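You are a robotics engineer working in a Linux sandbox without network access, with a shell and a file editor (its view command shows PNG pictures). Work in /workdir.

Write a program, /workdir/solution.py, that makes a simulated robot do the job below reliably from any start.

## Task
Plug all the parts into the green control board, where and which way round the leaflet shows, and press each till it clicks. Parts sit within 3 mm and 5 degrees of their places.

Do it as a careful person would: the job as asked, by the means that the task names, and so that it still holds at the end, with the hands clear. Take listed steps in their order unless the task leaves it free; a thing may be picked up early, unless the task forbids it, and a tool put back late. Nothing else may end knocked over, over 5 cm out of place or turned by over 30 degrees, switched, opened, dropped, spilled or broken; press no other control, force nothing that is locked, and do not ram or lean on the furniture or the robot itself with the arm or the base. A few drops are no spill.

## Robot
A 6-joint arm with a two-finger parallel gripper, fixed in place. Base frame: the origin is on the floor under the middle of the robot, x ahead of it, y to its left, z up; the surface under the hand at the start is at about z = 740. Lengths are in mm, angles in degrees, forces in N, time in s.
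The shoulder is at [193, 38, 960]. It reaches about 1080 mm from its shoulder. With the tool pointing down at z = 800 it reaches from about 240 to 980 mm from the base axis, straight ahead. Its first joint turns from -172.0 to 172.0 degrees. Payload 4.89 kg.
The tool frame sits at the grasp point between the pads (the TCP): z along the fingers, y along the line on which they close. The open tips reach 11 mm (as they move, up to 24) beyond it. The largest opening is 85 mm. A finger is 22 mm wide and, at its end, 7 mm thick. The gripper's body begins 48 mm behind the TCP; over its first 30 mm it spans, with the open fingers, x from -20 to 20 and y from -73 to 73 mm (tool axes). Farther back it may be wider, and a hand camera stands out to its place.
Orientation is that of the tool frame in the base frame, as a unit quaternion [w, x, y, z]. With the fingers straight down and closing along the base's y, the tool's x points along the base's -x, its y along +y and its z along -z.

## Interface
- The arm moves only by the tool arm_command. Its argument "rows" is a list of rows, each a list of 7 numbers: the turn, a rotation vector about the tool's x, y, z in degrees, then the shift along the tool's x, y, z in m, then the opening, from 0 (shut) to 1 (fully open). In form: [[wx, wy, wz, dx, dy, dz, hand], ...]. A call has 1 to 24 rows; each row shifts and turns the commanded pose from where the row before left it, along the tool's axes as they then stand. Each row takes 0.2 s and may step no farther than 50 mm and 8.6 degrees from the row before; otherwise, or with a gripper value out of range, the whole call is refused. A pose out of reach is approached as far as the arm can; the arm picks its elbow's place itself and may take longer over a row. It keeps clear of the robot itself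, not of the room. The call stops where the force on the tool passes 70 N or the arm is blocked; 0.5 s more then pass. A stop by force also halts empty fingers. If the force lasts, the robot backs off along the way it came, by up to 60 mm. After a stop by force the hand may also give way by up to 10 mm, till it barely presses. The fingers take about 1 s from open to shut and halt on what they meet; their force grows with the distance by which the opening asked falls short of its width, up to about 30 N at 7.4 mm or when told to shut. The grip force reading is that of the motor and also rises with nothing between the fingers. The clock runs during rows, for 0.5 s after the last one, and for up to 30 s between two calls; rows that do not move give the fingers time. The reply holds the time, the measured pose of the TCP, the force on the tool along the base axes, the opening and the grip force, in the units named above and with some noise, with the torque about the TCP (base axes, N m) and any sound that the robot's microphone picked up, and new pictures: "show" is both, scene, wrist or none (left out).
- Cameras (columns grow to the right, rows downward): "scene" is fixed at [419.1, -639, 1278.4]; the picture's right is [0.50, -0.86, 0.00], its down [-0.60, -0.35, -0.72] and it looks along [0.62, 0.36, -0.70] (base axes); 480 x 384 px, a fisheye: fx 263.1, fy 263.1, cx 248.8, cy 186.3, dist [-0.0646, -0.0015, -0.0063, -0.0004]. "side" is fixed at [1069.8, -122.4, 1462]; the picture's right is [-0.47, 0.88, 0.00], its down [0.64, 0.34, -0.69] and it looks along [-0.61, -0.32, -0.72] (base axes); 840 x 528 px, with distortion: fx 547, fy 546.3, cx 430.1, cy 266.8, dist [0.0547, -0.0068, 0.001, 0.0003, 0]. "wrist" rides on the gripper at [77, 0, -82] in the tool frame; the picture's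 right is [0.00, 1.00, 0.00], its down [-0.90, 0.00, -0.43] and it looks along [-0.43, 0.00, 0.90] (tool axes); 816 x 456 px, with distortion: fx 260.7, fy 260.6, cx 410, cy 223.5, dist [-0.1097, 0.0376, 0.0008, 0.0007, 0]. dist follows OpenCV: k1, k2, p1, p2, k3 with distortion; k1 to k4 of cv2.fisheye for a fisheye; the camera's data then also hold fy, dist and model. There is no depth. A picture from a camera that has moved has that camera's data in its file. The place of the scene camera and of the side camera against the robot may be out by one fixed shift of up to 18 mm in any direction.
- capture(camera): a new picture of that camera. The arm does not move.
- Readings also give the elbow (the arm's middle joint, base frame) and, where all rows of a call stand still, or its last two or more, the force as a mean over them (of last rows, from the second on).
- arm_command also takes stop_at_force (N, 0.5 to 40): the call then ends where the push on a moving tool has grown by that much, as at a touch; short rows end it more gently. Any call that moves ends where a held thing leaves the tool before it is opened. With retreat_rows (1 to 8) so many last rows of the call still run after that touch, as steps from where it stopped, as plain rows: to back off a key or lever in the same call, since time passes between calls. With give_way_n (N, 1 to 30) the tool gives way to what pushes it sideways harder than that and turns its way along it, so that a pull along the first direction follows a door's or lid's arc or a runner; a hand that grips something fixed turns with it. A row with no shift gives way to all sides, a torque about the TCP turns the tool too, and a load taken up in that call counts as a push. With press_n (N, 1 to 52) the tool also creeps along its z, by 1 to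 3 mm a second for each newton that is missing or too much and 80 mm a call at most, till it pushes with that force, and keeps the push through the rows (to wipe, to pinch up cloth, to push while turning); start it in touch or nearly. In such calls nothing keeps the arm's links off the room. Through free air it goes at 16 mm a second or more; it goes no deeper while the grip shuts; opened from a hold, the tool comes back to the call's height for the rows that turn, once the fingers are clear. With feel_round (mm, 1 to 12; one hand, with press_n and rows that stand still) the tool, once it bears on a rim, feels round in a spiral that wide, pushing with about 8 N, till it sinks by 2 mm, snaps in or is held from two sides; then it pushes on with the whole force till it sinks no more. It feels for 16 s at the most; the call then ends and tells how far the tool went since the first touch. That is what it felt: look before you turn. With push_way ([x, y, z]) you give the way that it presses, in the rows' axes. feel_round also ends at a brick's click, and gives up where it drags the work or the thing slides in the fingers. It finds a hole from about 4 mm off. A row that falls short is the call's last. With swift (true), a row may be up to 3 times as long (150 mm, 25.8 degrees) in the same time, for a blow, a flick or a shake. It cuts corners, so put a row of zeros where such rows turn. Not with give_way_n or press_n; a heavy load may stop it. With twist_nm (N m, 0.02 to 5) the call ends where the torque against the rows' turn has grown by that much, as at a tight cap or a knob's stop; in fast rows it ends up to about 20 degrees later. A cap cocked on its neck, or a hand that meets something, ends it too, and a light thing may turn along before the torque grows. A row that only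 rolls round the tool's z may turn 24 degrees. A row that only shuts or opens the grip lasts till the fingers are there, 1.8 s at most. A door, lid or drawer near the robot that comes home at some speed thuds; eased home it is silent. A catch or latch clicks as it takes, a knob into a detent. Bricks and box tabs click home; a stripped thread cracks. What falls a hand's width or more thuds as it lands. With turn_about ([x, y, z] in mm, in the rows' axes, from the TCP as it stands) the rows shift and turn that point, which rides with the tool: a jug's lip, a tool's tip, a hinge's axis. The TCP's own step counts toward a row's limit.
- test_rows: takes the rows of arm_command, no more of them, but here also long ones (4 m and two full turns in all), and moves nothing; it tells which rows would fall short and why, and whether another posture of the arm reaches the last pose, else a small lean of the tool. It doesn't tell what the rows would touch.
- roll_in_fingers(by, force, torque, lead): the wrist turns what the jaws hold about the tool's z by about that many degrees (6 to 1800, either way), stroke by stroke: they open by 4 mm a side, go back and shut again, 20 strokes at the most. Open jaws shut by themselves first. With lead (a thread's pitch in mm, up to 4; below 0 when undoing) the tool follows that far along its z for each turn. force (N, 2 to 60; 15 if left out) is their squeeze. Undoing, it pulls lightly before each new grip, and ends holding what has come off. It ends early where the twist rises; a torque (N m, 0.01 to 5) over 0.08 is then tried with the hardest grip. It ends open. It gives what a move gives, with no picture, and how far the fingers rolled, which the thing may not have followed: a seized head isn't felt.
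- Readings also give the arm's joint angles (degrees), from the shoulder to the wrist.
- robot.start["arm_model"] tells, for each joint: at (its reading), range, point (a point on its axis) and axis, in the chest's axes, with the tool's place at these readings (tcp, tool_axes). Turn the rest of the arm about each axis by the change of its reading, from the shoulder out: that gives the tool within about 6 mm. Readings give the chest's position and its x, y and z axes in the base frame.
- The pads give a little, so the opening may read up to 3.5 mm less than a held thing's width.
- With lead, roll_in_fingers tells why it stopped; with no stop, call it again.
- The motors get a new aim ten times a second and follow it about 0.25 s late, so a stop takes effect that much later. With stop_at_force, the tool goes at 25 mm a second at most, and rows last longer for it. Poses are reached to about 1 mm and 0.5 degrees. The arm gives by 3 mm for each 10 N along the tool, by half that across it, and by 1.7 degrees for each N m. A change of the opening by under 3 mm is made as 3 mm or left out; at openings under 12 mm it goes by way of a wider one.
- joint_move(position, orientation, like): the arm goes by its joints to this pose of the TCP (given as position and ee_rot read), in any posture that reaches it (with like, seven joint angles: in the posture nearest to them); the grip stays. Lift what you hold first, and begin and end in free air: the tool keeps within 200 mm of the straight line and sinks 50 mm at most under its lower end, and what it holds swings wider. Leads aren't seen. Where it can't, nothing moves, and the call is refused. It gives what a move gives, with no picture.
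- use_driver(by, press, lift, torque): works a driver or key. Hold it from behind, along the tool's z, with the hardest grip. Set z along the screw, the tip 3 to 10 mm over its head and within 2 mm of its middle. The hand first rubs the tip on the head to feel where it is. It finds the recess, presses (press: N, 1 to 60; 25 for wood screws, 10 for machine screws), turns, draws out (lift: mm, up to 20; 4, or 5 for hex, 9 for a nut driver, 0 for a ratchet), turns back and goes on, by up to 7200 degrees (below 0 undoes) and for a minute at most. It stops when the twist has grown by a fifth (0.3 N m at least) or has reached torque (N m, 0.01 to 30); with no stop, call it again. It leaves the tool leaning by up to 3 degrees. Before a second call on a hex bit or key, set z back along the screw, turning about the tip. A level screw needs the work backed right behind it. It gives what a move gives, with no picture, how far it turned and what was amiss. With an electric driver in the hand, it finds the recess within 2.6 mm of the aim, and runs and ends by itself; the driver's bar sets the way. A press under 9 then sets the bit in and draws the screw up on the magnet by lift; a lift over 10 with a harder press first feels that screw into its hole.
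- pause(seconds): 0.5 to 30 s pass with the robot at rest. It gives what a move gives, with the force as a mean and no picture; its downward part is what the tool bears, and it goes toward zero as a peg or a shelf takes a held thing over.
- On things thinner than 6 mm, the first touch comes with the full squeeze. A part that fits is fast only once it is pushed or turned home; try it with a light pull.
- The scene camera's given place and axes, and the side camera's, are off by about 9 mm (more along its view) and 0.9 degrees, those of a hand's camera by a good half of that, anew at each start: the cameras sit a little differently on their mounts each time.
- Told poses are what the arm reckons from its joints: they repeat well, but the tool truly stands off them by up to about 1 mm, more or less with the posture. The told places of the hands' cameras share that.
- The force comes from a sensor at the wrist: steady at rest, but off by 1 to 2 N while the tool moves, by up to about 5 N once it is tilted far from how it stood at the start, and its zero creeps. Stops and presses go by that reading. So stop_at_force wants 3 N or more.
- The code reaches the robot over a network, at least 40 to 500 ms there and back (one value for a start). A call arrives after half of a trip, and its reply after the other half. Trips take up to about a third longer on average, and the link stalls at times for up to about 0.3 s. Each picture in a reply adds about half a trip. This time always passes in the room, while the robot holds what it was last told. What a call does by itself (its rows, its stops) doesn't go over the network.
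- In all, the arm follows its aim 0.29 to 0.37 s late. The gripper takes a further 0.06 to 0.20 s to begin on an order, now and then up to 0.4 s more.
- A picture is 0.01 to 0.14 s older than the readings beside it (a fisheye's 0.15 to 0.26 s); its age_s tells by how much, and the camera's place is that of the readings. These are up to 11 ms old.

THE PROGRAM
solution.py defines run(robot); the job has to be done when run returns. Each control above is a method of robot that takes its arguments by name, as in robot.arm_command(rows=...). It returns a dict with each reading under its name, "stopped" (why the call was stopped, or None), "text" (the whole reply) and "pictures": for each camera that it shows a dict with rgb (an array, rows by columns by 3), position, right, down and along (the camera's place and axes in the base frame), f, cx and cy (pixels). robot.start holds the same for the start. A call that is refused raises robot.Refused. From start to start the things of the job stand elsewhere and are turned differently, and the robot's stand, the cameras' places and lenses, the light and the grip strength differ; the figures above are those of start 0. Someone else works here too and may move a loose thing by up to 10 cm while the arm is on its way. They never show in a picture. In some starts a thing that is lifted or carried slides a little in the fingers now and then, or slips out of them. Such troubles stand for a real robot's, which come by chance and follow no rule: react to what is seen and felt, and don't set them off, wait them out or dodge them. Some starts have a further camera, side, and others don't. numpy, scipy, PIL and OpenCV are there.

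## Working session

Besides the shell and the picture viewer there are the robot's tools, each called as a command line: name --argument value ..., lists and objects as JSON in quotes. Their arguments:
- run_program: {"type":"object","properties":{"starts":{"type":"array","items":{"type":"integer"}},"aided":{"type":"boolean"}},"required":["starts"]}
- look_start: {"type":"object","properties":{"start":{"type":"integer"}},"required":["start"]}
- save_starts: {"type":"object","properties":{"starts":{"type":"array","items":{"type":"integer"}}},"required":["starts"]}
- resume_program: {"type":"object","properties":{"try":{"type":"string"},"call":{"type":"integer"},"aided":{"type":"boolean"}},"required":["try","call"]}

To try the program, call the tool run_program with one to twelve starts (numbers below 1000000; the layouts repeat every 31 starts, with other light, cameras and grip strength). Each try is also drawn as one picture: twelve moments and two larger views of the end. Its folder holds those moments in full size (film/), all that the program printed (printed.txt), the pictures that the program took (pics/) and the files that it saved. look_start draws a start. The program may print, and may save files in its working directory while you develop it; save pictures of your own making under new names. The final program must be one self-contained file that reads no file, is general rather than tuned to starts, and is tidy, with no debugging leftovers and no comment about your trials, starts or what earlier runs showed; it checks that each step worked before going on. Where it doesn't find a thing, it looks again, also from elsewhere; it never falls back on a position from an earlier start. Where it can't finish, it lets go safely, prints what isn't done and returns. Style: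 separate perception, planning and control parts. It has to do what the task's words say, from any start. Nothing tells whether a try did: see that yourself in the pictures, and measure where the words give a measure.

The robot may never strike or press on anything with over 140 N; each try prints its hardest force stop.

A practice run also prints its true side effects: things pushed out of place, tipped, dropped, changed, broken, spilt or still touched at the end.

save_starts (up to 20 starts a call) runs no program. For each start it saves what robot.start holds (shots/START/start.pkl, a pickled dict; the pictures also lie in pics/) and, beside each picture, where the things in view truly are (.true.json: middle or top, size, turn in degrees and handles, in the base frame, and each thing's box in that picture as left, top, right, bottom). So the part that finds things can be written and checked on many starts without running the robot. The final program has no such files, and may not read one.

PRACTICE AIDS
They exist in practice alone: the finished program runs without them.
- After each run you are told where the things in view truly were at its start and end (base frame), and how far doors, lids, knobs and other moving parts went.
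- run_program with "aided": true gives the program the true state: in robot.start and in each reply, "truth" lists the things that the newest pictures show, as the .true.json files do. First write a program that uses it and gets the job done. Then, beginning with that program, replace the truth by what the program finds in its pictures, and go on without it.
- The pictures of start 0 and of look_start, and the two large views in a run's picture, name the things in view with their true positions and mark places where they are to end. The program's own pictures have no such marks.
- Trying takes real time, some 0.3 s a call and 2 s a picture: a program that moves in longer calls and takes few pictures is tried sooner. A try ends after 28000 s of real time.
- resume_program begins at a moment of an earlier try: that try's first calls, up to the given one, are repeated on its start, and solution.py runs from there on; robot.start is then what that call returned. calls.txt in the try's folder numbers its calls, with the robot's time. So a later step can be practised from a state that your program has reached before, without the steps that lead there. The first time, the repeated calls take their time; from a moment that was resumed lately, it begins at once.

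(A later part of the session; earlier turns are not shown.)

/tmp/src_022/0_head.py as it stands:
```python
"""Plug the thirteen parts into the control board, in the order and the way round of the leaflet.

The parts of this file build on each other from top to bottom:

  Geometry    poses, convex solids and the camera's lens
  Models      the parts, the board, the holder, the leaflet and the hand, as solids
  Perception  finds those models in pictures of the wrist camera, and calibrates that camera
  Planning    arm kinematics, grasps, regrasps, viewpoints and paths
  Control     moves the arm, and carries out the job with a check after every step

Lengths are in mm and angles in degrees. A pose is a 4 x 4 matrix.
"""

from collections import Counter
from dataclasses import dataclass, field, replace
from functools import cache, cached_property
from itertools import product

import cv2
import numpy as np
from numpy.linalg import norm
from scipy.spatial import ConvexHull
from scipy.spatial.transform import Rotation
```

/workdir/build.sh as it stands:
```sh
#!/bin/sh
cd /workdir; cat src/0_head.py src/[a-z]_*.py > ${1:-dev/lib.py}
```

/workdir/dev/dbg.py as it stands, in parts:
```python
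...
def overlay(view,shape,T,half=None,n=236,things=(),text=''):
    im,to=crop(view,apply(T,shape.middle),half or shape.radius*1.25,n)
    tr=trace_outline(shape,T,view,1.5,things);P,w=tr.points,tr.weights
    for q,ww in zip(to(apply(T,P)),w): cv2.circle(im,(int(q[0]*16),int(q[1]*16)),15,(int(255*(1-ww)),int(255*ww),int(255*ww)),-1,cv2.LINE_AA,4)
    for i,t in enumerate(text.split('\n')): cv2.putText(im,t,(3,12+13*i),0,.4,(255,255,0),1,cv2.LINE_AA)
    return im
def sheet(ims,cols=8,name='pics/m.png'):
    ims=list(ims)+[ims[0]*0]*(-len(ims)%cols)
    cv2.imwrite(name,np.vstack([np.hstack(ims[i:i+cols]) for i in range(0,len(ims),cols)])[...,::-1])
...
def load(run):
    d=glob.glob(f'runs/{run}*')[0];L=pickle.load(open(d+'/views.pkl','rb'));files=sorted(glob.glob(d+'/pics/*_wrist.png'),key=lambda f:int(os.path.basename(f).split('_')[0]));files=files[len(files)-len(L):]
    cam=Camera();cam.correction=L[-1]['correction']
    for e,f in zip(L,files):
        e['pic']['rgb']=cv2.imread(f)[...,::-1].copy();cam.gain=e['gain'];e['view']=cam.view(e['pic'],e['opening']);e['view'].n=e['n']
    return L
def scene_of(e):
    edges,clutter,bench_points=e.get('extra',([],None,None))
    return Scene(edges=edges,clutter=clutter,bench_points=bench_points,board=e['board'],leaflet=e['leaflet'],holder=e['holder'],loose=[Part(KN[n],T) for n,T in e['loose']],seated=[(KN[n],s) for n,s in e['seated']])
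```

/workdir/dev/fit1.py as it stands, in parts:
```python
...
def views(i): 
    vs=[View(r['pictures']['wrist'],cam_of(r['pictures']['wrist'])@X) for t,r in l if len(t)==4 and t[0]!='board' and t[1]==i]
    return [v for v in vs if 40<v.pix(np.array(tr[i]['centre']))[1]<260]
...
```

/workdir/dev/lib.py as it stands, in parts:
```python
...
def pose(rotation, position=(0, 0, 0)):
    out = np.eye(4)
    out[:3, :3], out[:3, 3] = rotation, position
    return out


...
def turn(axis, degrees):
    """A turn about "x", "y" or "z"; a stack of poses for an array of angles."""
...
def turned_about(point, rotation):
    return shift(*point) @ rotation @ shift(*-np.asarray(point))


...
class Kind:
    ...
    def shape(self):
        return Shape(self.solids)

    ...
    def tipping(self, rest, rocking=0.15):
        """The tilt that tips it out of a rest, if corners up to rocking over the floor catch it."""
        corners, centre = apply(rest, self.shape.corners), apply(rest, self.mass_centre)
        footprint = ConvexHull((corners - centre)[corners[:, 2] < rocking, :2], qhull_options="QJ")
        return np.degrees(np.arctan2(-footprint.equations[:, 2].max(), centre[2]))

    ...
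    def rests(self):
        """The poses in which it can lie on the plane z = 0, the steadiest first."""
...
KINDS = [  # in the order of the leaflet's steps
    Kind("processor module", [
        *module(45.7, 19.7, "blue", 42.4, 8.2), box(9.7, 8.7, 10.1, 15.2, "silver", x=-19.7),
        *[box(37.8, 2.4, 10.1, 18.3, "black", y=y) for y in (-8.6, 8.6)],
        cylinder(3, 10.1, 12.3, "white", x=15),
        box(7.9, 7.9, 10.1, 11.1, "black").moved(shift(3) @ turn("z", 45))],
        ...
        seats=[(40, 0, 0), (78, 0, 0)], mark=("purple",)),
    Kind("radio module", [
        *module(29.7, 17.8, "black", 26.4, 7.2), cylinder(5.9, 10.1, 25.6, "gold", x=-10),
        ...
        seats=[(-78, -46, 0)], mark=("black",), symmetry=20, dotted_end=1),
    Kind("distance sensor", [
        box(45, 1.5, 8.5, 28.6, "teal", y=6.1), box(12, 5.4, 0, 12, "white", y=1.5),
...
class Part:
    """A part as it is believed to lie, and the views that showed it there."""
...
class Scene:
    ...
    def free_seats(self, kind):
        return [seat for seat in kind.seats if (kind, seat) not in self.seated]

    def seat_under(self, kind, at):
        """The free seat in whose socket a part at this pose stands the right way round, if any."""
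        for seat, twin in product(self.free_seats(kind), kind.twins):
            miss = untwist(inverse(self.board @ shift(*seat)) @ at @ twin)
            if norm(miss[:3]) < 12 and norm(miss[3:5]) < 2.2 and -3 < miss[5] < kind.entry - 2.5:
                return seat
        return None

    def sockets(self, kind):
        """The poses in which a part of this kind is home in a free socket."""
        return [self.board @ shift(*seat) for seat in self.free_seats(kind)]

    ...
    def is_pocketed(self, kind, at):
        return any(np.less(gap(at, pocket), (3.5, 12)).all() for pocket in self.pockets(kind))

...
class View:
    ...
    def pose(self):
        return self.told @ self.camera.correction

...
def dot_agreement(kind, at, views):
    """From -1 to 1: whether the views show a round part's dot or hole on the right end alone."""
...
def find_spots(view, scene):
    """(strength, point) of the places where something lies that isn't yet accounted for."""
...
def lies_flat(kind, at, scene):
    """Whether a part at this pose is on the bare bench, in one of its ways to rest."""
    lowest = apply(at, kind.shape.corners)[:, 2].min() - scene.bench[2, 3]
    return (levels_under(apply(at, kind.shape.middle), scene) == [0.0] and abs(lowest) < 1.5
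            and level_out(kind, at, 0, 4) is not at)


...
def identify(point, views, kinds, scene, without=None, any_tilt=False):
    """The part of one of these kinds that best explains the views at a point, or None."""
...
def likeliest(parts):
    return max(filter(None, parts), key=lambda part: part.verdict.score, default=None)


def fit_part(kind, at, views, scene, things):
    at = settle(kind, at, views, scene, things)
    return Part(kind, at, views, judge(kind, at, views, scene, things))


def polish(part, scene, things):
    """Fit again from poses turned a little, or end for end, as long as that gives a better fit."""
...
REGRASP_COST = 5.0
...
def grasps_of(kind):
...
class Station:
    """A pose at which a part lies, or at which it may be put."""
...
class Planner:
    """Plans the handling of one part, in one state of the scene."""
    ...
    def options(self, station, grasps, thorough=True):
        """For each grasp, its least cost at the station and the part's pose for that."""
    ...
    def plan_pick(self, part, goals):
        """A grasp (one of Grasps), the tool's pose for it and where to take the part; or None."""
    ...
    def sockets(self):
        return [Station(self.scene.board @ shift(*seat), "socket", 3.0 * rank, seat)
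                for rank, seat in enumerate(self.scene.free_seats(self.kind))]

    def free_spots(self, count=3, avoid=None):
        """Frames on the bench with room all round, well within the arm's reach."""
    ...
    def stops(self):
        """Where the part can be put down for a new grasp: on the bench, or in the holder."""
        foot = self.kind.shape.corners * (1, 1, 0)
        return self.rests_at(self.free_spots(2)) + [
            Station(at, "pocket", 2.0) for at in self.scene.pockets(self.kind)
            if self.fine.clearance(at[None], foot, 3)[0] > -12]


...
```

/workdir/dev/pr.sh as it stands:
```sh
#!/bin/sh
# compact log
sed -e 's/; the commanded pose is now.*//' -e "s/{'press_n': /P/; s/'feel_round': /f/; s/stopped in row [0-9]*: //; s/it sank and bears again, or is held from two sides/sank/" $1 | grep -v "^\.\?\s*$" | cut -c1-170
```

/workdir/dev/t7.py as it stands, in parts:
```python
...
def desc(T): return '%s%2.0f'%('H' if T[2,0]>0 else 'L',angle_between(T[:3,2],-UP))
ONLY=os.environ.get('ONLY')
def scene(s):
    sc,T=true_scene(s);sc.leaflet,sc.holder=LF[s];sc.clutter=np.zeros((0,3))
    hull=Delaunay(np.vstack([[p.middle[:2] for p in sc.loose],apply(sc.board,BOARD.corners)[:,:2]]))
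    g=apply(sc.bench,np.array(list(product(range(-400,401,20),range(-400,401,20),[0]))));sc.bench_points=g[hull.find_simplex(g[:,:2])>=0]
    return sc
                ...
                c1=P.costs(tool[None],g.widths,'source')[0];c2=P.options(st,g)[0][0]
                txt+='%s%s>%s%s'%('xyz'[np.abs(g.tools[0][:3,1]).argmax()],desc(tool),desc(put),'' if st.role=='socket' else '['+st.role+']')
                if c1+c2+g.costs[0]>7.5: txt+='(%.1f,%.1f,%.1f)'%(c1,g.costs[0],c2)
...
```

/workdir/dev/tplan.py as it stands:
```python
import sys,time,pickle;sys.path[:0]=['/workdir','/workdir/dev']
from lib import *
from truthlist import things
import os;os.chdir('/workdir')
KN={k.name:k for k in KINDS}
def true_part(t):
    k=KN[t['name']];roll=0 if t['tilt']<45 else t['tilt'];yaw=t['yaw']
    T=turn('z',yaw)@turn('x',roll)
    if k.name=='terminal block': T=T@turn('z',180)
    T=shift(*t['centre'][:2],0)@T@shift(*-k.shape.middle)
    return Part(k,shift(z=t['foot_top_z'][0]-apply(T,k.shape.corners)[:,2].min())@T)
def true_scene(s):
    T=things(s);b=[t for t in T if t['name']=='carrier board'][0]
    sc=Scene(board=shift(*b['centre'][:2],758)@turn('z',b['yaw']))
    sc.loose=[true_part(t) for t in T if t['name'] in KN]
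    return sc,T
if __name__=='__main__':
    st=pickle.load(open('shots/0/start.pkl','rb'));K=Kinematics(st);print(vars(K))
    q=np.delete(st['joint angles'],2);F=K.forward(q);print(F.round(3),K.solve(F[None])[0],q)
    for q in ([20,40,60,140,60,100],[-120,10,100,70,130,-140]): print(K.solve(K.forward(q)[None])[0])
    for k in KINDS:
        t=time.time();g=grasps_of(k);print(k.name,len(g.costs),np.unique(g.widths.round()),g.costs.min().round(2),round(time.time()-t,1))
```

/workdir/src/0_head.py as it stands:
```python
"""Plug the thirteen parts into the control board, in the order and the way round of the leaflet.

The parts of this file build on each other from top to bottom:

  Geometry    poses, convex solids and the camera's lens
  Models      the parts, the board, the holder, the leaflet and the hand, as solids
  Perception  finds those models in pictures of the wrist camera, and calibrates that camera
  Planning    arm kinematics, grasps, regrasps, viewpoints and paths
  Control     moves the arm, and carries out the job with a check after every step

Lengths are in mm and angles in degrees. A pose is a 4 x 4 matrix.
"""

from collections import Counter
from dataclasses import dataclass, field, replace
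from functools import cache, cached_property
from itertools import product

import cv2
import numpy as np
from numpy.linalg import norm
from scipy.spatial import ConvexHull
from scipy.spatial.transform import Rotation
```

```bash
cd /workdir && python3 - <<'EOF'
import sys; sys.path.insert(0,'/workdir/dev'); from sub import sub
sub('b','self.tipping(rest, 0.8)','self.tipping(rest, 1.0)')
EOF
./build.sh && cat > dev/t29.py <<'EOF'
# every kind in every rest, at a free spot on the bench: is there a chain?
from t7 import *
rng=np.random.default_rng(1)
for s in map(int,sys.argv[1:]):
  base=scene(s)
  for ki,k in enumerate(KINDS):
    if ONLY and k.name[:4] not in ONLY: continue
    for r in k.rests:
        if k.tipping(r,1.0)<9: continue
        t0=time.time()
        sc=replace(base,loose=[p for p in base.loose if KINDS.index(p.kind)>ki],seated=[(q,st) for q in KINDS[:ki] for st in q.seats])
        spots=Planner(K,sc,k).free_spots(3);part=Part(k,spots[rng.integers(len(spots))]@turn('z',rng.uniform(0,360))@r);sc.loose.append(part);txt=''
        for leg in range(6):
            P=Planner(K,sc,k,part);res=P.plan_pick(part,P.sockets())
            if res is None: txt+='***FAIL';break
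            g,tool,st=res;put=st.pose@g.tools[0]
            txt+=' %s%s>%s%s'%('xyz'[np.abs(g.tools[0][:3,1]).argmax()],desc(tool),desc(put),'' if st.role=='socket' else '['+st.role+str(st.pose[2,:3].round().astype(int))+']')
            sc.loose.remove(part)
            if st.role=='socket': break
            part=Part(k,st.pose);sc.loose.append(part)
        else: txt+='***LOOP'
        print(s,k.name[:8],r[2,:3],txt,round(time.time()-t0),flush=True)
EOF
(timeout 550 python3 dev/t29.py 0 > /tmp/a.txt 2>&1 &) ; timeout 550 python3 dev/t29.py 5 > /tmp/b.txt 2>&1; sleep 5; cat /tmp/a.txt /tmp/b.txt
```

```text
0 processo [-0.  0. -1.] ***FAIL 17
0 processo [0. 0. 1.]  yH 0>H 0 1
0 processo [ 0.    1.   -0.01]  zL 0>L 0[bench[0 1 0]] xH55>L35[bench[0 0 1]] yH 0>H 0 22
0 processo [ 0.   -1.   -0.01]  xL35>H55[bench[0 0 1]] yH 0>H 0 9
0 motor dr [-0.  0. -1.]  yH55>L30[bench[1 0 0]] yH60>L35 19
0 motor dr [ 1.    0.   -0.08]  zH 5>H 5[bench[1 0 0]] yH60>L35 16
0 motor dr [ 0.    1.   -0.04]  xH62>L30[bench[0 0 1]] yH 0>H 0 14
0 motor dr [0. 0. 1.]  yH 0>H 0 1
0 motor dr [ 0.   -1.   -0.04]  xL 3>L 3[bench[ 0 -1  0]] xL32>H60[bench[0 0 1]] yL 0>L 0 27
0 motor dr [-0.99  0.   -0.13]  yL42>H55 5
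0 radio mo [0. 0. 1.]  yH 0>H 0 6
0 radio mo [-0.39  0.   -0.92] ***FAIL 2
0 radio mo [0. 1. 0.]  xL30>H60[bench[0 0 1]] yH 0>H 0 8
0 radio mo [ 0. -1.  0.]  xL25>H65[bench[0 0 1]] yH 0>H 0 7
0 radio mo [ 0.99  0.   -0.12]  yL32>H65[bench[0 0 1]] yH 0>H 0 7
0 relay [ 0.  0. -1.]  yL30>H60[bench[1 0 0]] yH60>L30 39
0 relay [0. 1. 0.]  xH50>L40 1
0 relay [0. 0. 1.]  yL 0>L 0 2
0 relay [1. 0. 0.]  yH50>L40 1
0 terminal [ 0.  0. -1.]  xH60>L29[bench[ 0 -1  0]] xH61>L30 23
0 terminal [ 0.    1.   -0.01]  xH 1>H 1[bench[0 1 0]] xH61>L30 15
0 terminal [0. 0. 1.]  yL 0>L 0 2
0 terminal [1. 0. 0.]  yH55>L35 1
0 blade fu [0. 1. 0.]  xH65>L25 7
0 blade fu [ 0.  0. -1.]  yL35>H55[bench[-1  0  0]] yH55>L35 7
0 blade fu [1. 0. 0.]  yH50>L40 1
0 display  [-0.  0. -1.]  xL35>H55[bench[ 0 -1  0]] xL30>H60 24
0 display  [0. 0. 1.]  xH 0>H 0 1
0 display  [0. 1. 0.]  xH55>L35 1
0 display  [ 0. -1.  0.]  xH 0>H 0[bench[ 0 -1  0]] xL30>H60 28
0 display  [-1.    0.   -0.01]  yH55>L35 1
0 display  [ 1.    0.   -0.01]  yH55>L35 1
0 buzzer [-0.  0. -1.]  xH60>L30[bench[0 1 0]] xH65>L25 64
0 buzzer [0. 0. 1.]  xL 0>L 0 4
0 buzzer [-0.  1.  0.]  xL30>H60 2
0 distance [ 0. -1.  0.] ***FAIL 5
0 distance [ 0.  1. -0.]  xH60>L30 1
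0 distance [ 0.    0.17 -0.99]  xL30>H50[bench[0 1 0]] xH60>L30 4
0 distance [ 0.99  0.12 -0.  ]  yL31>H60 0
0 distance [-0.99  0.12 -0.  ]  yH55>L35 1
0 speed kn [0. 0. 1.]  xL 0>L 0 8
0 speed kn [-0.  0. -1.]  xH65>L25[bench[0 1 0]] xH55>L35 78
0 speed kn [ 0.  1. -0.]  xH35>L55 3
5 processo [-0.  0. -1.]  yL 0>L 0[bench[ 0  0 -1]] xH65>L25[bench[ 0 -1  0]] xH60>L30[bench[0 0 1]] yH 0>H 0 41
5 processo [0. 0. 1.]  yH 0>H 0 1
5 processo [ 0.    1.   -0.01]  xL30>H60[bench[0 0 1]] yH 0>H 0 11
5 processo [ 0.   -1.   -0.01]  xH55>L35[bench[0 0 1]] yH 0>H 0 10
5 motor dr [-0.  0. -1.]  yH55>L30[bench[1 0 0]] yH60>L35 20
5 motor dr [ 1.    0.   -0.08]  yH65>L30 1
5 motor dr [ 0.    1.   -0.04]  xL27>H65[bench[0 0 1]] yH 0>H 0 14
5 motor dr [0. 0. 1.]  yH 0>H 0 1
5 motor dr [ 0.   -1.   -0.04]  xL27>H65[bench[0 0 1]] yL 0>L 0 10
5 motor dr [-0.99  0.   -0.13]  yL37>H60[bench[0 0 1]] yH 0>H 0 7
5 radio mo [0. 0. 1.]  yH 0>H 0 5
5 radio mo [-0.39  0.   -0.92] ***FAIL 2
5 radio mo [0. 1. 0.]  xL25>H65[bench[0 0 1]] yH 0>H 0 10
5 radio mo [ 0. -1.  0.]  xL25>H65[bench[0 0 1]] yL 0>L 0 8
5 radio mo [ 0.99  0.   -0.12]  yL37>H60 1
5 relay [ 0.  0. -1.]  yH55>L35[bench[-1  0  0]] yH55>L35 30
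5 relay [0. 1. 0.]  xH50>L40 1
5 relay [0. 0. 1.]  yL 0>L 0 2
5 relay [1. 0. 0.]  yH50>L40 1
5 terminal [ 0.  0. -1.]  yL35>H55[bench[1 0 0]] yH65>L25 41
5 terminal [ 0.    1.   -0.01]  xH61>L30 1
5 terminal [0. 0. 1.]  yL 5>L 5 2
5 terminal [1. 0. 0.]  yH55>L35 1
5 blade fu [0. 1. 0.]  xL 0>L 0[bench[0 1 0]] xH65>L25 11
5 blade fu [ 0.  0. -1.]  yH60>L30[bench[1 0 0]] yH65>L25 11
5 blade fu [1. 0. 0.]  yH50>L40 1
5 display  [-0.  0. -1.]  xL35>H55[bench[ 0 -1  0]] xL30>H60 38
5 display  [0. 0. 1.]  xH 0>H 0 1
5 display  [0. 1. 0.]  xH55>L35[bench[0 0 1]] xH 0>H 0 27
5 display  [ 0. -1.  0.]  xL30>H60 1
5 display  [-1.    0.   -0.01]  yH55>L35[bench[0 0 1]] xH 0>H 0 25
5 display  [ 1.    0.   -0.01]  yH55>L35 1
5 buzzer [-0.  0. -1.]  xH60>L30[bench[0 1 0]] xH65>L25 66
5 buzzer [0. 0. 1.]  xL 0>L 0 4
5 buzzer [-0.  1.  0.]  xL25>H65 2
5 distance [ 0. -1.  0.] ***FAIL 5
5 distance [ 0.  1. -0.]  xH60>L30 1
5 distance [ 0.    0.17 -0.99]  xH55>L25[bench[0 1 0]] xH60>L30 5
5 distance [ 0.99  0.12 -0.  ]  yL36>H55 1
5 distance [-0.99  0.12 -0.  ]  yL45>H45 1
5 speed kn [0. 0. 1.]  xL 0>L 0 8
5 speed kn [-0.  0. -1.]  xH65>L25[bench[0 1 0]] xH60>L30 80
5 speed kn [ 0.  1. -0.]  xH55>L35 3
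```

```bash
cd /workdir && cat > dev/t30.py <<'EOF'
from t7 import *
import collections
c=collections.Counter()
for s in range(31):
    sc,T=true_scene(s)
    for p in sc.loose: c[(p.kind.name[:6],tuple(p.pose[2,:3].round().astype(int)))]+=1
for k,v in sorted(c.items()): print(k,v)
base=scene(0)
for name,ri in (('distance sensor',0),('radio module',1),('processor module',0)):
    k=KN[name];ki=KINDS.index(k)
    sc=replace(base,loose=[p for p in base.loose if KINDS.index(p.kind)>ki],seated=[(q,st) for q in KINDS[:ki] for st in q.seats])
    P=Planner(K,sc,k);spot=P.free_spots(3)[0];G=grasps_of(k)
    for yaw in range(0,360,60):
        at=spot@turn('z',yaw)@k.rests[ri]
        cs,_=P.options(Station(at,'source'),G);ok=np.isfinite(cs)
        ax=np.abs(G.tools[:,:3,1]).argmax(1)
        d=collections.defaultdict(set)
        for t,a in zip(G.tools[ok],ax[ok]): d['xyz'[a]].add(int(round(np.degrees(np.arctan2(*np.delete(t[:3,2],a))))))
        print(name,yaw,ok.sum(),{a:(min(v),max(v),len(v)) for a,v in d.items()})
EOF
python3 dev/t30.py
```

```text
('blade ', (np.int64(0), np.int64(1), np.int64(0))) 31
('buzzer', (np.int64(0), np.int64(0), np.int64(1))) 31
('displa', (np.int64(0), np.int64(0), np.int64(1))) 31
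('distan', (np.int64(0), np.int64(1), np.int64(0))) 31
('motor ', (np.int64(0), np.int64(0), np.int64(1))) 62
('proces', (np.int64(0), np.int64(0), np.int64(1))) 31
('radio ', (np.int64(0), np.int64(1), np.int64(0))) 31
('relay', (np.int64(0), np.int64(1), np.int64(0))) 62
('speed ', (np.int64(0), np.int64(0), np.int64(1))) 31
('termin', (np.int64(0), np.int64(-1), np.int64(0))) 62
distance sensor 0 0 {}
distance sensor 60 0 {}
distance sensor 120 0 {}
distance sensor 180 0 {}
distance sensor 240 0 {}
distance sensor 300 0 {}
radio module 0 1830 {'x': (-40, 30, 15), 'y': (-40, 75, 24)}
radio module 60 1821 {'x': (-40, 35, 16), 'y': (-15, 85, 21)}
radio module 120 893 {'x': (-25, 40, 14), 'y': (-20, 70, 19)}
radio module 180 1878 {'x': (-35, 40, 16), 'y': (-30, 85, 24)}
radio module 240 1771 {'x': (-40, 40, 17), 'y': (-40, 60, 21)}
radio module 300 901 {'x': (-40, 40, 17), 'y': (-25, 65, 19)}
processor module 0 3556 {'x': (-55, 30, 18), 'y': (-60, 55, 24)}
processor module 60 3478 {'x': (-45, 50, 20), 'y': (-40, 65, 22)}
processor module 120 2076 {'x': (-45, 55, 21), 'y': (-45, 45, 19)}
processor module 180 3554 {'x': (-30, 55, 18), 'y': (-55, 60, 24)}
processor module 240 3471 {'x': (-50, 45, 20), 'y': (-65, 40, 22)}
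processor module 300 2089 {'x': (-55, 45, 21), 'y': (-45, 45, 19)}
```

```bash
cd /workdir && cat > dev/t30.py <<'EOF'
from t7 import *
import collections
base=scene(0)
for name,ri in (('radio module',1),('processor module',0)):
    k=KN[name];ki=KINDS.index(k)
    sc=replace(base,loose=[p for p in base.loose if KINDS.index(p.kind)>ki],seated=[(q,st) for q in KINDS[:ki] for st in q.seats])
    P=Planner(K,sc,k);spot=P.free_spots(3)[0];G=grasps_of(k);print(len(G.widths))
    for yaw in range(0,360,60):
        at=spot@turn('z',yaw)@k.rests[ri]
        cs,_=P.options(Station(at,'source'),G);ok=np.isfinite(cs);t=time.time()
        d=collections.Counter()
        for st in P.stops():
            d[tuple(st.pose[2,:3].round().astype(int).tolist())]+=np.isfinite(P.options(st,G[ok])[0]).sum()
        print(name,yaw,ok.sum(),dict(d),time.time()-t)
        t=time.time();r=P.plan_pick(Part(k,at),P.sockets());print('   ',r and r[2].pose[2,:3],time.time()-t)
EOF
python3 dev/t30.py
```

```text
20288
radio module 0 1830 {(0, 0, 1): np.int64(0), (0, 1, 0): np.int64(0), (0, -1, 0): np.int64(0)} 0.05042767524719238
    None 1.192082166671753
radio module 60 1821 {(0, 0, 1): np.int64(0), (0, 1, 0): np.int64(0), (0, -1, 0): np.int64(0)} 0.051849365234375
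    None 1.1963415145874023
radio module 120 893 {(0, 0, 1): np.int64(0), (0, 1, 0): np.int64(0), (0, -1, 0): np.int64(0)} 0.042881011962890625
    None 1.0358760356903076
radio module 180 1878 {(0, 0, 1): np.int64(0), (0, 1, 0): np.int64(0), (0, -1, 0): np.int64(0)} 0.0465548038482666
    None 1.0629684925079346
radio module 240 1771 {(0, 0, 1): np.int64(0), (0, 1, 0): np.int64(0), (0, -1, 0): np.int64(0)} 0.05233049392700195
    None 1.1060185432434082
radio module 300 901 {(0, 0, 1): np.int64(0), (0, 1, 0): np.int64(0), (0, -1, 0): np.int64(0)} 0.04571652412414551
    None 1.0986790657043457
33604
processor module 0 3556 {(0, 0, -1): np.int64(73166), (0, 0, 1): np.int64(0), (0, 1, 0): np.int64(0), (0, -1, 0): np.int64(0)} 2.0203640460968018
    None 5.916320085525513
processor module 60 3478 {(0, 0, -1): np.int64(70983), (0, 0, 1): np.int64(0), (0, 1, 0): np.int64(0), (0, -1, 0): np.int64(0)} 1.7466280460357666
    None 6.096143007278442
processor module 120 2076 {(0, 0, -1): np.int64(43313), (0, 0, 1): np.int64(0), (0, 1, 0): np.int64(0), (0, -1, 0): np.int64(0)} 1.3669381141662598
    None 7.050471544265747
processor module 180 3554 {(0, 0, -1): np.int64(73150), (0, 0, 1): np.int64(0), (0, 1, 0): np.int64(0), (0, -1, 0): np.int64(0)} 1.6960089206695557
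    None 6.496004581451416
processor module 240 3471 {(0, 0, -1): np.int64(70884), (0, 0, 1): np.int64(0), (0, 1, 0): np.int64(0), (0, -1, 0): np.int64(0)} 1.7015736103057861
    None 5.847349405288696
processor module 300 2089 {(0, 0, -1): np.int64(43488), (0, 0, 1): np.int64(0), (0, 1, 0): np.int64(0), (0, -1, 0): np.int64(0)} 1.0326809883117676
    None 5.089643955230713
```

```bash
cd /workdir && python3 - <<'EOF'
import sys; sys.path.insert(0,'/workdir/dev'); from sub import sub
sub('d','''        if len(patch) * self.STEP ** 2 < 8 or (outer < self.depths.max(1) - 1.0).any():
            return None
''','''        beside = self.depths[:, offsets @ approach < 1].max(1)
        if len(patch) * self.STEP ** 2 < 8 or (beside - outer).max() > 1.7:
            return None
''')
sub('d','''        overhang = np.cross(centre, self.closing)[2]
        return outer.sum(), (outer[0] - outer[1]) / 2, cost, (overhang / size) ** 2 + 0.5 * cost
''','''        if cost > 5:
            return None
        press_cost = (np.cross(centre, self.closing)[2] / size) ** 2 + 0.5 * cost
        if (self.depths.max(1) - outer).max() > 1:  # not where it is widest: a last resort
            cost += 3 * REGRASP_COST
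        return outer.sum(), (outer[0] - outer[1]) / 2, cost, press_cost
''')
sub('d','if held is None or held[2] > 5:','if held is None:')
EOF
./build.sh && python3 - <<'EOF'
import sys; sys.path.insert(0,'/workdir/dev')
from dbg import *
for k in KINDS:
    t=time.time();G=grasps_of(k);print(k.name,len(G.costs),(G.costs>15).sum(),np.unique(G.widths.round(1)),round(time.time()-t,1))
EOF
(ONLY="proc radi dist" timeout 500 python3 dev/t29.py 0 1 2 > /tmp/a.txt 2>&1 &) ; ONLY="proc radi dist" timeout 500 python3 dev/t29.py 5 3 8 > /tmp/b.txt 2>&1; sleep 5; cat /tmp/a.txt /tmp/b.txt
```

```text
processor module 34126 522 [18.2 18.3 19.6 19.7 42.4 45.7 47.4] 6.4
motor driver 36058 402 [13.9 16.2 17.  17.8 20.4 21.  21.9 23.7] 5.4
radio module 23488 3200 [16.2 17.8 18.  21.4 26.4 29.7] 4.5
relay 41414 198 [13.  15.2 17.  18.8 22.3] 6.8
terminal block 38930 126 [ 7.1 12.7 12.8 19.7 20.  20.6] 5.8
blade fuse 20538 0 [ 4.7 18.8] 3.6
display module 48606 46 [18.3 18.5 18.6 28.2 29.5 29.6 36.4 39.5 39.6] 10.1
buzzer 19598 54 [12.9 16.8 16.9 17.  17.4 17.8 17.9 18.3 18.7] 3.1
distance sensor 18628 2958 [12.  13.8 15.9 20.1 40.9 41.8 41.9 45. ] 4.5
speed knob 22172 12 [15.9 16.3 16.9 17.3 17.6 17.8 18.1 18.2 18.3 18.5 18.7 19.  19.2] 3.3
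0 processo [-0.  0. -1.]  xL30>H60[bench[ 0 -1  0]] xH50>L40[bench[0 0 1]] yH 0>H 0 27
0 processo [0. 0. 1.]  yH 0>H 0 1
0 processo [ 0.    1.   -0.01]  zL 0>L 0[bench[0 1 0]] xH55>L35[bench[0 0 1]] yH 0>H 0 25
0 processo [ 0.   -1.   -0.01]  xL35>H55[bench[0 0 1]] yH 0>H 0 9
0 radio mo [0. 0. 1.]  yH 0>H 0 6
0 radio mo [-0.39  0.   -0.92]  xL45>H50[bench[ 0 -1  0]] xL30>H60[bench[0 0 1]] yL 0>L 0 19
0 radio mo [0. 1. 0.]  xH60>L30[bench[0 0 1]] yH 0>H 0 9
0 radio mo [ 0. -1.  0.]  xL 0>L 0[bench[ 0 -1  0]] xH65>L25[bench[0 0 1]] yH 0>H 0 21
0 radio mo [ 0.99  0.   -0.12]  yL42>H55 1
0 distance [ 0. -1.  0.]  xH60>L30 6
0 distance [ 0.  1. -0.]  xH55>L35 1
0 distance [ 0.    0.17 -0.99]  xH50>L30[bench[0 1 0]] xH60>L30 5
0 distance [ 0.99  0.12 -0.  ]  zH58>L25[bench[0 1 0]] xH55>L35 4
0 distance [-0.99  0.12 -0.  ]  yL31>H60 1
1 processo [-0.  0. -1.]  xL35>H55[bench[0 1 0]] xH55>L35 21
1 processo [0. 0. 1.]  yH 0>H 0 1
1 processo [ 0.    1.   -0.01]  zH 0>H 0[bench[0 1 0]] xH55>L35 14
1 processo [ 0.   -1.   -0.01]  zH 5>H 5[bench[ 0 -1  0]] xH60>L30[bench[0 0 1]] yL 0>L 0 27
1 radio mo [0. 0. 1.]  yH 0>H 0 1
1 radio mo [-0.39  0.   -0.92]  xL41>H55[bench[ 0 -1  0]] xH60>L30[bench[0 0 1]] yH 0>H 0 19
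1 radio mo [0. 1. 0.]  xL30>H60[bench[0 0 1]] yH 0>H 0 5
1 radio mo [ 0. -1.  0.]  xL30>H60[bench[0 0 1]] yL 0>L 0 6
1 radio mo [ 0.99  0.   -0.12]  yL37>H60[bench[0 0 1]] yH 0>H 0 7
1 distance [ 0. -1.  0.]  xL35>H55 1
1 distance [ 0.  1. -0.]  xL40>H50 1
1 distance [ 0.    0.17 -0.99]  xH55>L25[bench[0 1 0]] xL40>H50 5
1 distance [ 0.99  0.12 -0.  ]  yH50>L40 1
1 distance [-0.99  0.12 -0.  ]  yH50>L40 0
2 processo [-0.  0. -1.]  yH 0>H 0[bench[ 0  0 -1]] xH65>L25[bench[0 1 0]] xH55>L35 32
2 processo [0. 0. 1.]  yL 0>L 0 1
2 processo [ 0.    1.   -0.01]  xH45>L45 7
2 processo [ 0.   -1.   -0.01]  xH45>L45[bench[0 0 1]] yL 0>L 0 8
2 radio mo [0. 0. 1.]  yL 0>L 0 1
5 processo [-0.  0. -1.]  yL 0>L 0[bench[ 0  0 -1]] xH65>L25[bench[ 0 -1  0]] xH60>L30[bench[0 0 1]] yH 0>H 0 36
5 processo [0. 0. 1.]  yH 0>H 0 1
5 processo [ 0.    1.   -0.01]  xL30>H60[bench[0 0 1]] yH 0>H 0 10
5 processo [ 0.   -1.   -0.01]  xH55>L35[bench[0 0 1]] yH 0>H 0 10
5 radio mo [0. 0. 1.]  yH 0>H 0 6
5 radio mo [-0.39  0.   -0.92]  xL45>H50[bench[ 0 -1  0]] xH65>L25[bench[0 0 1]] yH 0>H 0 19
5 radio mo [0. 1. 0.]  xL25>H65[bench[0 0 1]] yH 0>H 0 8
5 radio mo [ 0. -1.  0.]  xH65>L25[bench[0 0 1]] yH 0>H 0 9
5 radio mo [ 0.99  0.   -0.12]  yH57>L40 1
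5 distance [ 0. -1.  0.]  xH55>L35 6
5 distance [ 0.  1. -0.]  xH55>L35 1
5 distance [ 0.    0.17 -0.99]  xH50>L30[bench[0 1 0]] xH60>L30 6
5 distance [ 0.99  0.12 -0.  ]  yL31>H60 2
5 distance [-0.99  0.12 -0.  ]  yH60>L30 1
3 processo [-0.  0. -1.]  xL40>H50[bench[0 1 0]] xH55>L35 19
3 processo [0. 0. 1.]  yH 0>H 0 1
3 processo [ 0.    1.   -0.01]  xL35>H55[bench[0 0 1]] yH 0>H 0 9
3 processo [ 0.   -1.   -0.01]  xL35>H55[bench[0 0 1]] yH 0>H 0 9
3 radio mo [0. 0. 1.]  yL 0>L 0 1
3 radio mo [-0.39  0.   -0.92]  xL41>H55[bench[ 0 -1  0]] xH65>L25[bench[0 0 1]] yH 0>H 0 15
3 radio mo [0. 1. 0.]  xL30>H60[bench[0 0 1]] yH 0>H 0 7
3 radio mo [ 0. -1.  0.]  xH65>L25[bench[0 0 1]] yH 0>H 0 7
3 radio mo [ 0.99  0.   -0.12]  zH50>L40[bench[0 1 0]] xH60>L30 9
3 distance [ 0. -1.  0.]  xH50>L40 1
3 distance [ 0.  1. -0.]  xH50>L40 1
3 distance [ 0.    0.17 -0.99]  xH50>L30[bench[0 1 0]] xH60>L30 5
3 distance [ 0.99  0.12 -0.  ]  yH50>L40 1
3 distance [-0.99  0.12 -0.  ]  yH55>L35 1
8 processo [-0.  0. -1.]  yH 0>H 0[bench[ 0  0 -1]] xH65>L25[bench[ 0 -1  0]] xH60>L30[bench[0 0 1]] yH 0>H 0 46
8 processo [0. 0. 1.]  yL 0>L 0 1
8 processo [ 0.    1.   -0.01]  xH60>L30[bench[0 0 1]] yL 5>L 5 10
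8 processo [ 0.   -1.   -0.01]  xH55>L35[bench[0 0 1]] yH 0>H 0 11
8 radio mo [0. 0. 1.]  yH10>H10 1
8 radio mo [-0.39  0.   -0.92]  xL41>H55[bench[ 0 -1  0]] xH65>L25[bench[0 0 1]] yL10>L10 19
8 radio mo [0. 1. 0.]  xL25>H65[bench[0 0 1]] yL10>L10 5
8 radio mo [ 0. -1.  0.]  xL25>H65[bench[0 0 1]] yL10>L10 8
8 radio mo [ 0.99  0.   -0.12]  yL42>H55 1
8 distance [ 0. -1.  0.]  xH55>L35 1
8 distance [ 0.  1. -0.]  xH60>L30 1
8 distance [ 0.    0.17 -0.99] ***FAIL 2
8 distance [ 0.99  0.12 -0.  ]  yL36>H55 1
8 distance [-0.99  0.12 -0.  ]  yH60>L30 1
```

```bash
cd /workdir && pkill -f t29.py; python3 - <<'EOF'
import sys; sys.path.insert(0,'/workdir/dev'); from sub import sub
sub('b','''        """Those on a square face in which it can be set down, each with the tilt that tips it."""
        rests = [(rest, self.tipping(rest, 1.0)) for rest in self.rests if np.abs(rest[2, :3]).max() > 0.995]
        return [(rest, tipping) for rest, tipping in rests if tipping > 8.5]
''','''        """Those in which it can be set down, each with the tilt that tips it."""
        rests = [(rest, self.tipping(rest, 1.0)) for rest in self.rests]
        return [(rest, tipping) for rest, tipping in rests if tipping > 16.5]
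''')
EOF
./build.sh; cp dev/lib.py /tmp/lib_t7.py; (python3 dev/t7.py $(seq 0 30) > /tmp/t7.txt 2>&1 &) 
cat > dev/t31.py <<'EOF'
from dbg import *
# dot agreement on studied round parts
def study(run,idx,kind,P=None):
    L=LS.setdefault(run,None) or load(run);LS[run]=L
    k=KN[kind];e=L[idx[0]];sc=scene_of(e);views=[L[i]['view'] for i in idx]
    v=views[0]
    cands=[p for p in sc.loose if p.kind is k];part=cands[0]
    things=sc.things(part)
    riv=[fit_part(k,part.pose,views,sc,things),identify(part.middle,views,[k],sc,part,not lies_flat(k,part.pose,sc))]
    best=polish(likeliest(riv),sc,things);fl=best.pose@turned_about(k.shape.middle,turn('y',180))
    f=fit_part(k,fl,views,sc,things)
    print(run,idx,kind,'up',best.pose[2,:3],'dot %.2f s %.0f q %.2f'%(dot_agreement(k,best.pose,views),best.verdict.score,best.verdict.quality),'| flipped dot %.2f s %.0f'%(dot_agreement(k,f.pose,views),f.verdict.score),flush=True)
    return [overlay(v,k.shape,best.pose,things=things,n=150,text=f'{run[-6:]} {idx[0]}') for v in views[:2]]
LS={}
ims=[]
for run,idx,kind in [('022_start0',(114,115),'speed knob'),('022_start0',(120,121,122),'speed knob'),('022_start0',(128,129),'speed knob'),('022_start5',(167,168),'speed knob'),('022_start5',(183,184),'speed knob'),('022_start1',(136,137,138),'buzzer')]:
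    ims+=study(run,idx,kind)
    if len(LS)>1: LS.pop(next(iter(LS)))
sheet(ims,6)
EOF
python3 dev/t31.py
```

```text
022_start0 (114, 115) speed knob up [ 0. -0.  1.] dot 0.90 s 1904 q 0.62 | flipped dot -0.90 s 472
022_start0 (120, 121, 122) speed knob up [-0.  0. -1.] dot 0.93 s 1576 q 0.48 | flipped dot -0.93 s 819
022_start0 (128, 129) speed knob up [-0.  0. -1.] dot 0.91 s 1571 q 0.51 | flipped dot -0.91 s 835
022_start5 (167, 168) speed knob up [-0.    1.    0.03] dot 0.71 s 1374 q 0.46 | flipped dot -0.70 s 861
022_start5 (183, 184) speed knob up [-0.  0. -1.] dot 0.90 s 1512 q 0.48 | flipped dot -0.90 s 869
022_start1 (136, 137, 138) buzzer up [-0.    0.9   0.43] dot 0.86 s 1533 q 0.54 | flipped dot -0.87 s 637
```

View /workdir/pics/m.png

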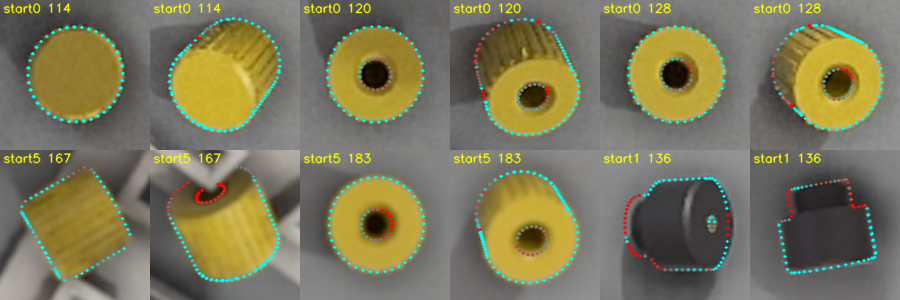

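```bash
cd /workdir && cat > dev/t32.py <<'EOF'
from dbg import *
for d in sorted(glob.glob('runs/01[678]*')+glob.glob('runs/021*')):
    run=os.path.basename(d);L=load(run);out=[]
    for i,e in enumerate(L[:-2]):
        if e['who'][-2]=='study' and L[i+1]['who'][-2]=='study' and L[i-1]['who'][-2]!='study':
            sc=scene_of(e);v=e['view'];views=[v,L[i+1]['view']]
            nxt=[k for k in KINDS if sc.free_seats(k)][0]
            if nxt.dotted_end:
                sc2=scene_of(L[i+2]);ps=[p for p in sc2.loose if p.kind is nxt]
                if ps: out.append('%s %.2f'%(nxt.name[:3],dot_agreement(nxt,ps[0].pose,views)))
    print(run,out,flush=True)
EOF
python3 dev/t32.py; cat /tmp/t7.txt
```

```text
016_start33 ['buz 0.91', 'spe 0.91']
016_start35 ['buz 0.90', 'spe 0.90']
016_start37 ['buz 0.91', 'spe 0.90']
016_start38 ['buz 0.90', 'spe 0.90']
016_start58 ['buz 0.89']
016_start59 ['buz 0.90', 'spe 0.90']
017_start40 ['buz -0.90', 'buz 0.90', 'spe 0.91']
017_start42 ['buz 0.90', 'spe 0.90']
017_start43 ['buz 0.90', 'spe 0.90']
017_start44 ['buz 0.90', 'spe 0.90']
017_start45 ['buz 0.90', 'spe 0.90']
017_start46 ['buz 0.91', 'spe 0.90']
018_start47 ['buz 0.00', 'spe 0.90']
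018_start48 ['buz 0.90', 'spe 0.90']
018_start49 ['buz 0.90', 'spe 0.90']
018_start50 ['buz 0.91', 'spe 0.90']
018_start51 ['buz 0.90', 'spe 0.90']
018_start52 ['buz 0.90', 'spe 0.90']
021_start53 ['buz 0.90', 'spe 0.91']
021_start54 ['buz 0.00']
021_start55 ['buz 0.91', 'spe 0.90']
021_start56 ['buz 0.78', 'spe 0.90']
021_start57 ['buz 0.91', 'spe 0.91']
021_start60 ['buz 0.91', 'spe 0.90']
021_start61 ['buz 0.90', 'spe 0.90']
0 proc:yH 0>H 0 moto:yH 0>H 0 moto:yH 0>H 0 radi:xL31>H60[bench]yH 0>H 0 rela:xL40>H50 rela:xH45>L45(1.6,1.3,5.2) term:xH60>L30 term:xL40>H50(2.3,1.3,5.4) blad:xH60>L30(2.6,3.7,4.7) disp:xH15>H15 buzz:xH 0>H 0 dist:xH55>L35 spee:xL 0>L 0 91
1 proc:yL 5>L 5 moto:yH 0>H 0 moto:yL 0>L 0 radi:xL31>H60[bench]yH 0>H 0 rela:xH45>L45 rela:xH55>L35 term:xL50>H40(2.9,1.7,3.4) term:xH60>L30 blad:xH55>L35(2.4,4.5,5.7) disp:xH 0>H 0 buzz:xL 0>L 0 dist:xH38>L45(1.5,2.0,7.3) spee:xL 0>L 0 23
2 proc:yL 0>L 0 moto:yL 0>L 0 moto:yL 0>L 0 radi:xL26>H65[bench]yH 0>H 0 rela:xH55>L35 rela:xH55>L35 term:xH50>L40 term:xL30>H60[bench]yL 0>L 0 blad:xH45>L45(1.7,5.2,7.3) disp:xH 0>H 0 buzz:xL 0>L 0 dist:xH40>H30[bench]xH60>L30 spee:xL 0>L 0 45
3 proc:yL 5>L 5 moto:yH 0>H 0 moto:yL 0>L 0 radi:xL26>H65[bench]yH 0>H 0 rela:xH60>L30 rela:xH50>L40(2.2,1.0,4.3) term:xH60>L30 term:xL40>H50(2.5,1.3,5.3) blad:xL 0>L 0[bench]xH65>L25(2.9,3.1,4.1) disp:xL 0>L 0 buzz:xL 0>L 0 dist:xL 0>H 0[bench]xH60>L30 spee:xL 0>L 0 34
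4 proc:yL 0>L 0 moto:yH 0>H 0 moto:yL 0>L 0 radi:xH66>L25(3.0,1.3,4.0) rela:xH45>L45 rela:xH55>L35 term:xH55>L35 term:xL40>H50(2.1,1.3,5.4) blad:xL 0>L 0[bench]xH60>L30(2.4,3.7,4.7) disp:yH 5>H 5 buzz:xL 0>L 0 dist:xL40>H50 spee:xL 0>L 0 22
```

```bash
cd /workdir && cat > dev/t33.py <<'EOF'
from dbg import *
ims=[]
for run in ('017_start40','018_start47','021_start54'):
    L=load(run)
    for i,e in enumerate(L[:-2]):
        if e['who'][-2]=='study' and L[i+1]['who'][-2]=='study' and L[i-1]['who'][-2]!='study':
            sc=scene_of(e);v=e['view'];views=[v,L[i+1]['view']]
            nxt=[k for k in KINDS if sc.free_seats(k)][0]
            if nxt.name=='buzzer':
                sc2=scene_of(L[i+2]);ps=[p for p in sc2.loose if p.kind is nxt]
                if ps:
                    print(run,i,ps[0].pose[2,:3],ps[0].middle,dot_agreement(nxt,ps[0].pose,views),[L[j]['who'][-2] for j in range(i,i+5)])
                    ims+=[overlay(v,nxt.shape,ps[0].pose,n=150,text=f'{run[-6:]} {i}') for v in views]
sheet(ims,4)
EOF
python3 dev/t33.py
```

```text
017_start40 64 [-0.  0. -1.] [ 826.79 -434.78  748.47] -0.9042797951156598 ['study', 'study', 'nudge', 'study', 'study']
017_start40 67 [-0.  0.  1.] [ 839.09 -410.29  748.47] 0.9010900836379767 ['study', 'study', 'pick', 'carry', 'plug_in']
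018_start47 81 [ 0.27  0.13 -0.96] [ 811.24 -462.05  754.2 ] 0.0 ['study', 'study', 'pick', 'carry', 'plug_in']
021_start54 101 [-0.95  0.31  0.  ] [ 575.45 -705.98  749.24] 0.0 ['study', 'study', 'pick', 'carry', 'plug_in']
```

View /workdir/pics/m.png

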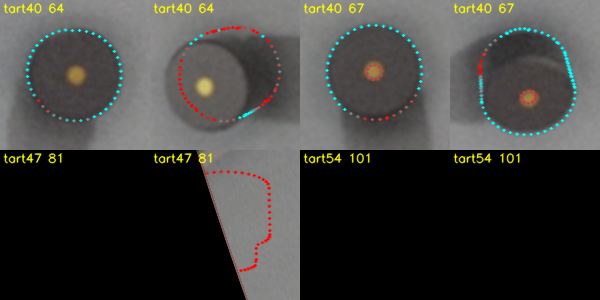

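```bash
cd /workdir && cat > dev/t34.py <<'EOF'
from dbg import *
LS={}
def get(run):
    if run not in LS: LS.clear();LS[run]=load(run)
    return LS[run]
def study(run,idx,kind,P=None):
    L=get(run);k=KN[kind];e=L[idx[0]];sc=scene_of(e);views=[L[i]['view'] for i in idx]
    v=views[0];cands=[p for p in sc.loose if p.kind is k]
    if P is None:
        aim=v.origin+v.pose[:3,2]*145;part=min(cands,key=lambda p:norm(p.middle-aim))
    else: part=Part(k,P(sc));sc.loose=[p for p in sc.loose if norm(p.middle-part.middle)>30]+[part]
    things=sc.things(part)
    riv=[fit_part(k,part.pose,views,sc,things),identify(part.middle,views,[k],sc,part,not lies_flat(k,part.pose,sc))]
    best=polish(likeliest(riv),sc,things);V=best.verdict
    print(run,idx,kind,'up',best.pose[2,:3],best.middle,'ev %.0f c %.2f o %.2f s %.0f'%(V.evidence,V.colour,V.outline,V.score),V.convincing,'pocketed',sc.is_pocketed(k,best.pose),'seat',sc.seat_under(k,best.pose),flush=True)
    return [overlay(v,k.shape,best.pose,things=things,n=200,text=f'{run[-6:]} {idx[0]}') for v in views[:2]]
if __name__=='__main__':
  ims=[]
  for a in [('017_start40',(64,65),'buzzer'),('021_start54',(130,131),'distance sensor'),('021_start54',(133,134),'distance sensor'),('021_start54',(136,137),'distance sensor'),
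          ('022_start3',(235,236),'buzzer',lambda sc:sc.sockets(KN['buzzer'])[0])]:
    ims+=study(*a)
  L=get('022_start2');k=KN['display module'];P=np.array([594,353,777.])
  sc=scene_of(L[108]);sc.loose=[p for p in sc.loose if p.kind is not k];views=[L[i]['view'] for i in (108,109,110)]
  for v in views: print([(round(float(s),2),(p-P).round()) for s,p in find_spots(v,sc) if norm(p-P)<60])
  for tilt in (False,True):
    p=identify(P,views,[k],sc,any_tilt=tilt);print(tilt,p and (p.middle,p.pose[2,:3],p.verdict))
  ims+=[overlay(v,k.shape,p.pose,things=sc.things(),n=200) for v in p.views[:2]]
  sheet(ims,6)
EOF
python3 dev/t34.py; dev/pr.sh runs/016_start58/printed.txt | grep -n -A12 "== distance" | tail -30
```

```text
017_start40 (64, 65) buzzer up [-0.  0.  1.] [ 826.15 -433.93  748.47] ev 555 c 0.71 o 0.67 s 676 True pocketed False seat None
021_start54 (130, 131) distance sensor up [-0.02  0.03  1.  ] [ 662.35 -407.43  759.14] ev 461 c 0.66 o 0.68 s 369 True pocketed True seat None
021_start54 (133, 134) distance sensor up [-0.17  0.04  0.98] [ 661.89 -407.15  756.11] ev 490 c 0.68 o 0.67 s 408 True pocketed True seat None
021_start54 (136, 137) distance sensor up [-0.01 -0.01  1.  ] [ 662.45 -407.71  759.31] ev 430 c 0.66 o 0.57 s 337 True pocketed True seat None
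022_start3 (235, 236) buzzer up [-0.05  0.01  1.  ] [400.26 719.31 765.96] ev 501 c 0.78 o 0.73 s 649 True pocketed False seat (-78, -46, 0)
[(0.3, array([-16.,  -8.,  -7.])), (0.27, array([ 3., 13., -7.]))]
[]
[(0.46, array([-20.,  18.,  -7.])), (0.3, array([45.,  7., -7.]))]
False (array([593.1 , 352.23, 771.45]), array([ 0.14, -0.05, -0.99]), Verdict(evidence=np.float64(-89.65670234477234), colour=np.float64(0.5442996796455016), outline=np.float64(0.3661651581671504), score=np.float64(44.55456362223406), witnesses=1, convincing=np.False_))
True (array([593.61, 353.26, 776.21]), array([ 0.19, -0.54, -0.82]), Verdict(evidence=np.float64(486.2372356294446), colour=np.float64(0.6474676383169373), outline=np.float64(0.679450165055428), score=np.float64(383.3296005902428), witnesses=3, convincing=np.True_))
160:== distance sensor call 405 t 857.0 loose 3 cpu 127
161-  v77 study distance sensor [ev 3823 c 0.79 o 0.85 q 0.67 f 0.38] up [ 0.  1. -0.] moved 0.20
162-  v77 plan distance sensor pocket [44.99] [0.7] [1.49] lean 25.00 then 64.99 tips 3.03
163-  v78 confirm [-0.    0.4  -0.    0.11  0.   -0.41] [ev 1632 c 0.49 o 0.77 q 0.38 f 0.45]
164-  v78 touch 3.03 None
165-  v78 grip 44.80 44.99 [1.2, 0.7, -1.9] [-0.2   0.1   0.13 -0.18 -0.14 -0.18]
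166-  v80 in hand 0.00 [1.88 0.   1.41] 0.82216096 down [-0.91  0.    0.42]
167-  v80 holder [-0.    0.03  0.11  0.42  0.48  0.07]
168-  v82 study distance sensor [ev 283 c 0.73 o 0.49 q 0.36 f 0.36] up [ 0.01 -0.07 -1.  ] moved 29.42
169-  v82 plan distance sensor bench [44.99] [2.31] [6.11] lean 64.27 then 30.00 tips 11.63
170-  v83 confirm [ 0.17  0.36 -0.21 -0.04  0.02  0.07] [ev -584 c 0.36 o 0.06 q 0.02 f 0.23]
171-distance sensor: the part isn't where it was seen
172-  v85 study distance sensor [ev 393 c 0.73 o 0.76 q 0.55 f 0.53] up [-0.85  0.05  0.53] moved 22.48
```

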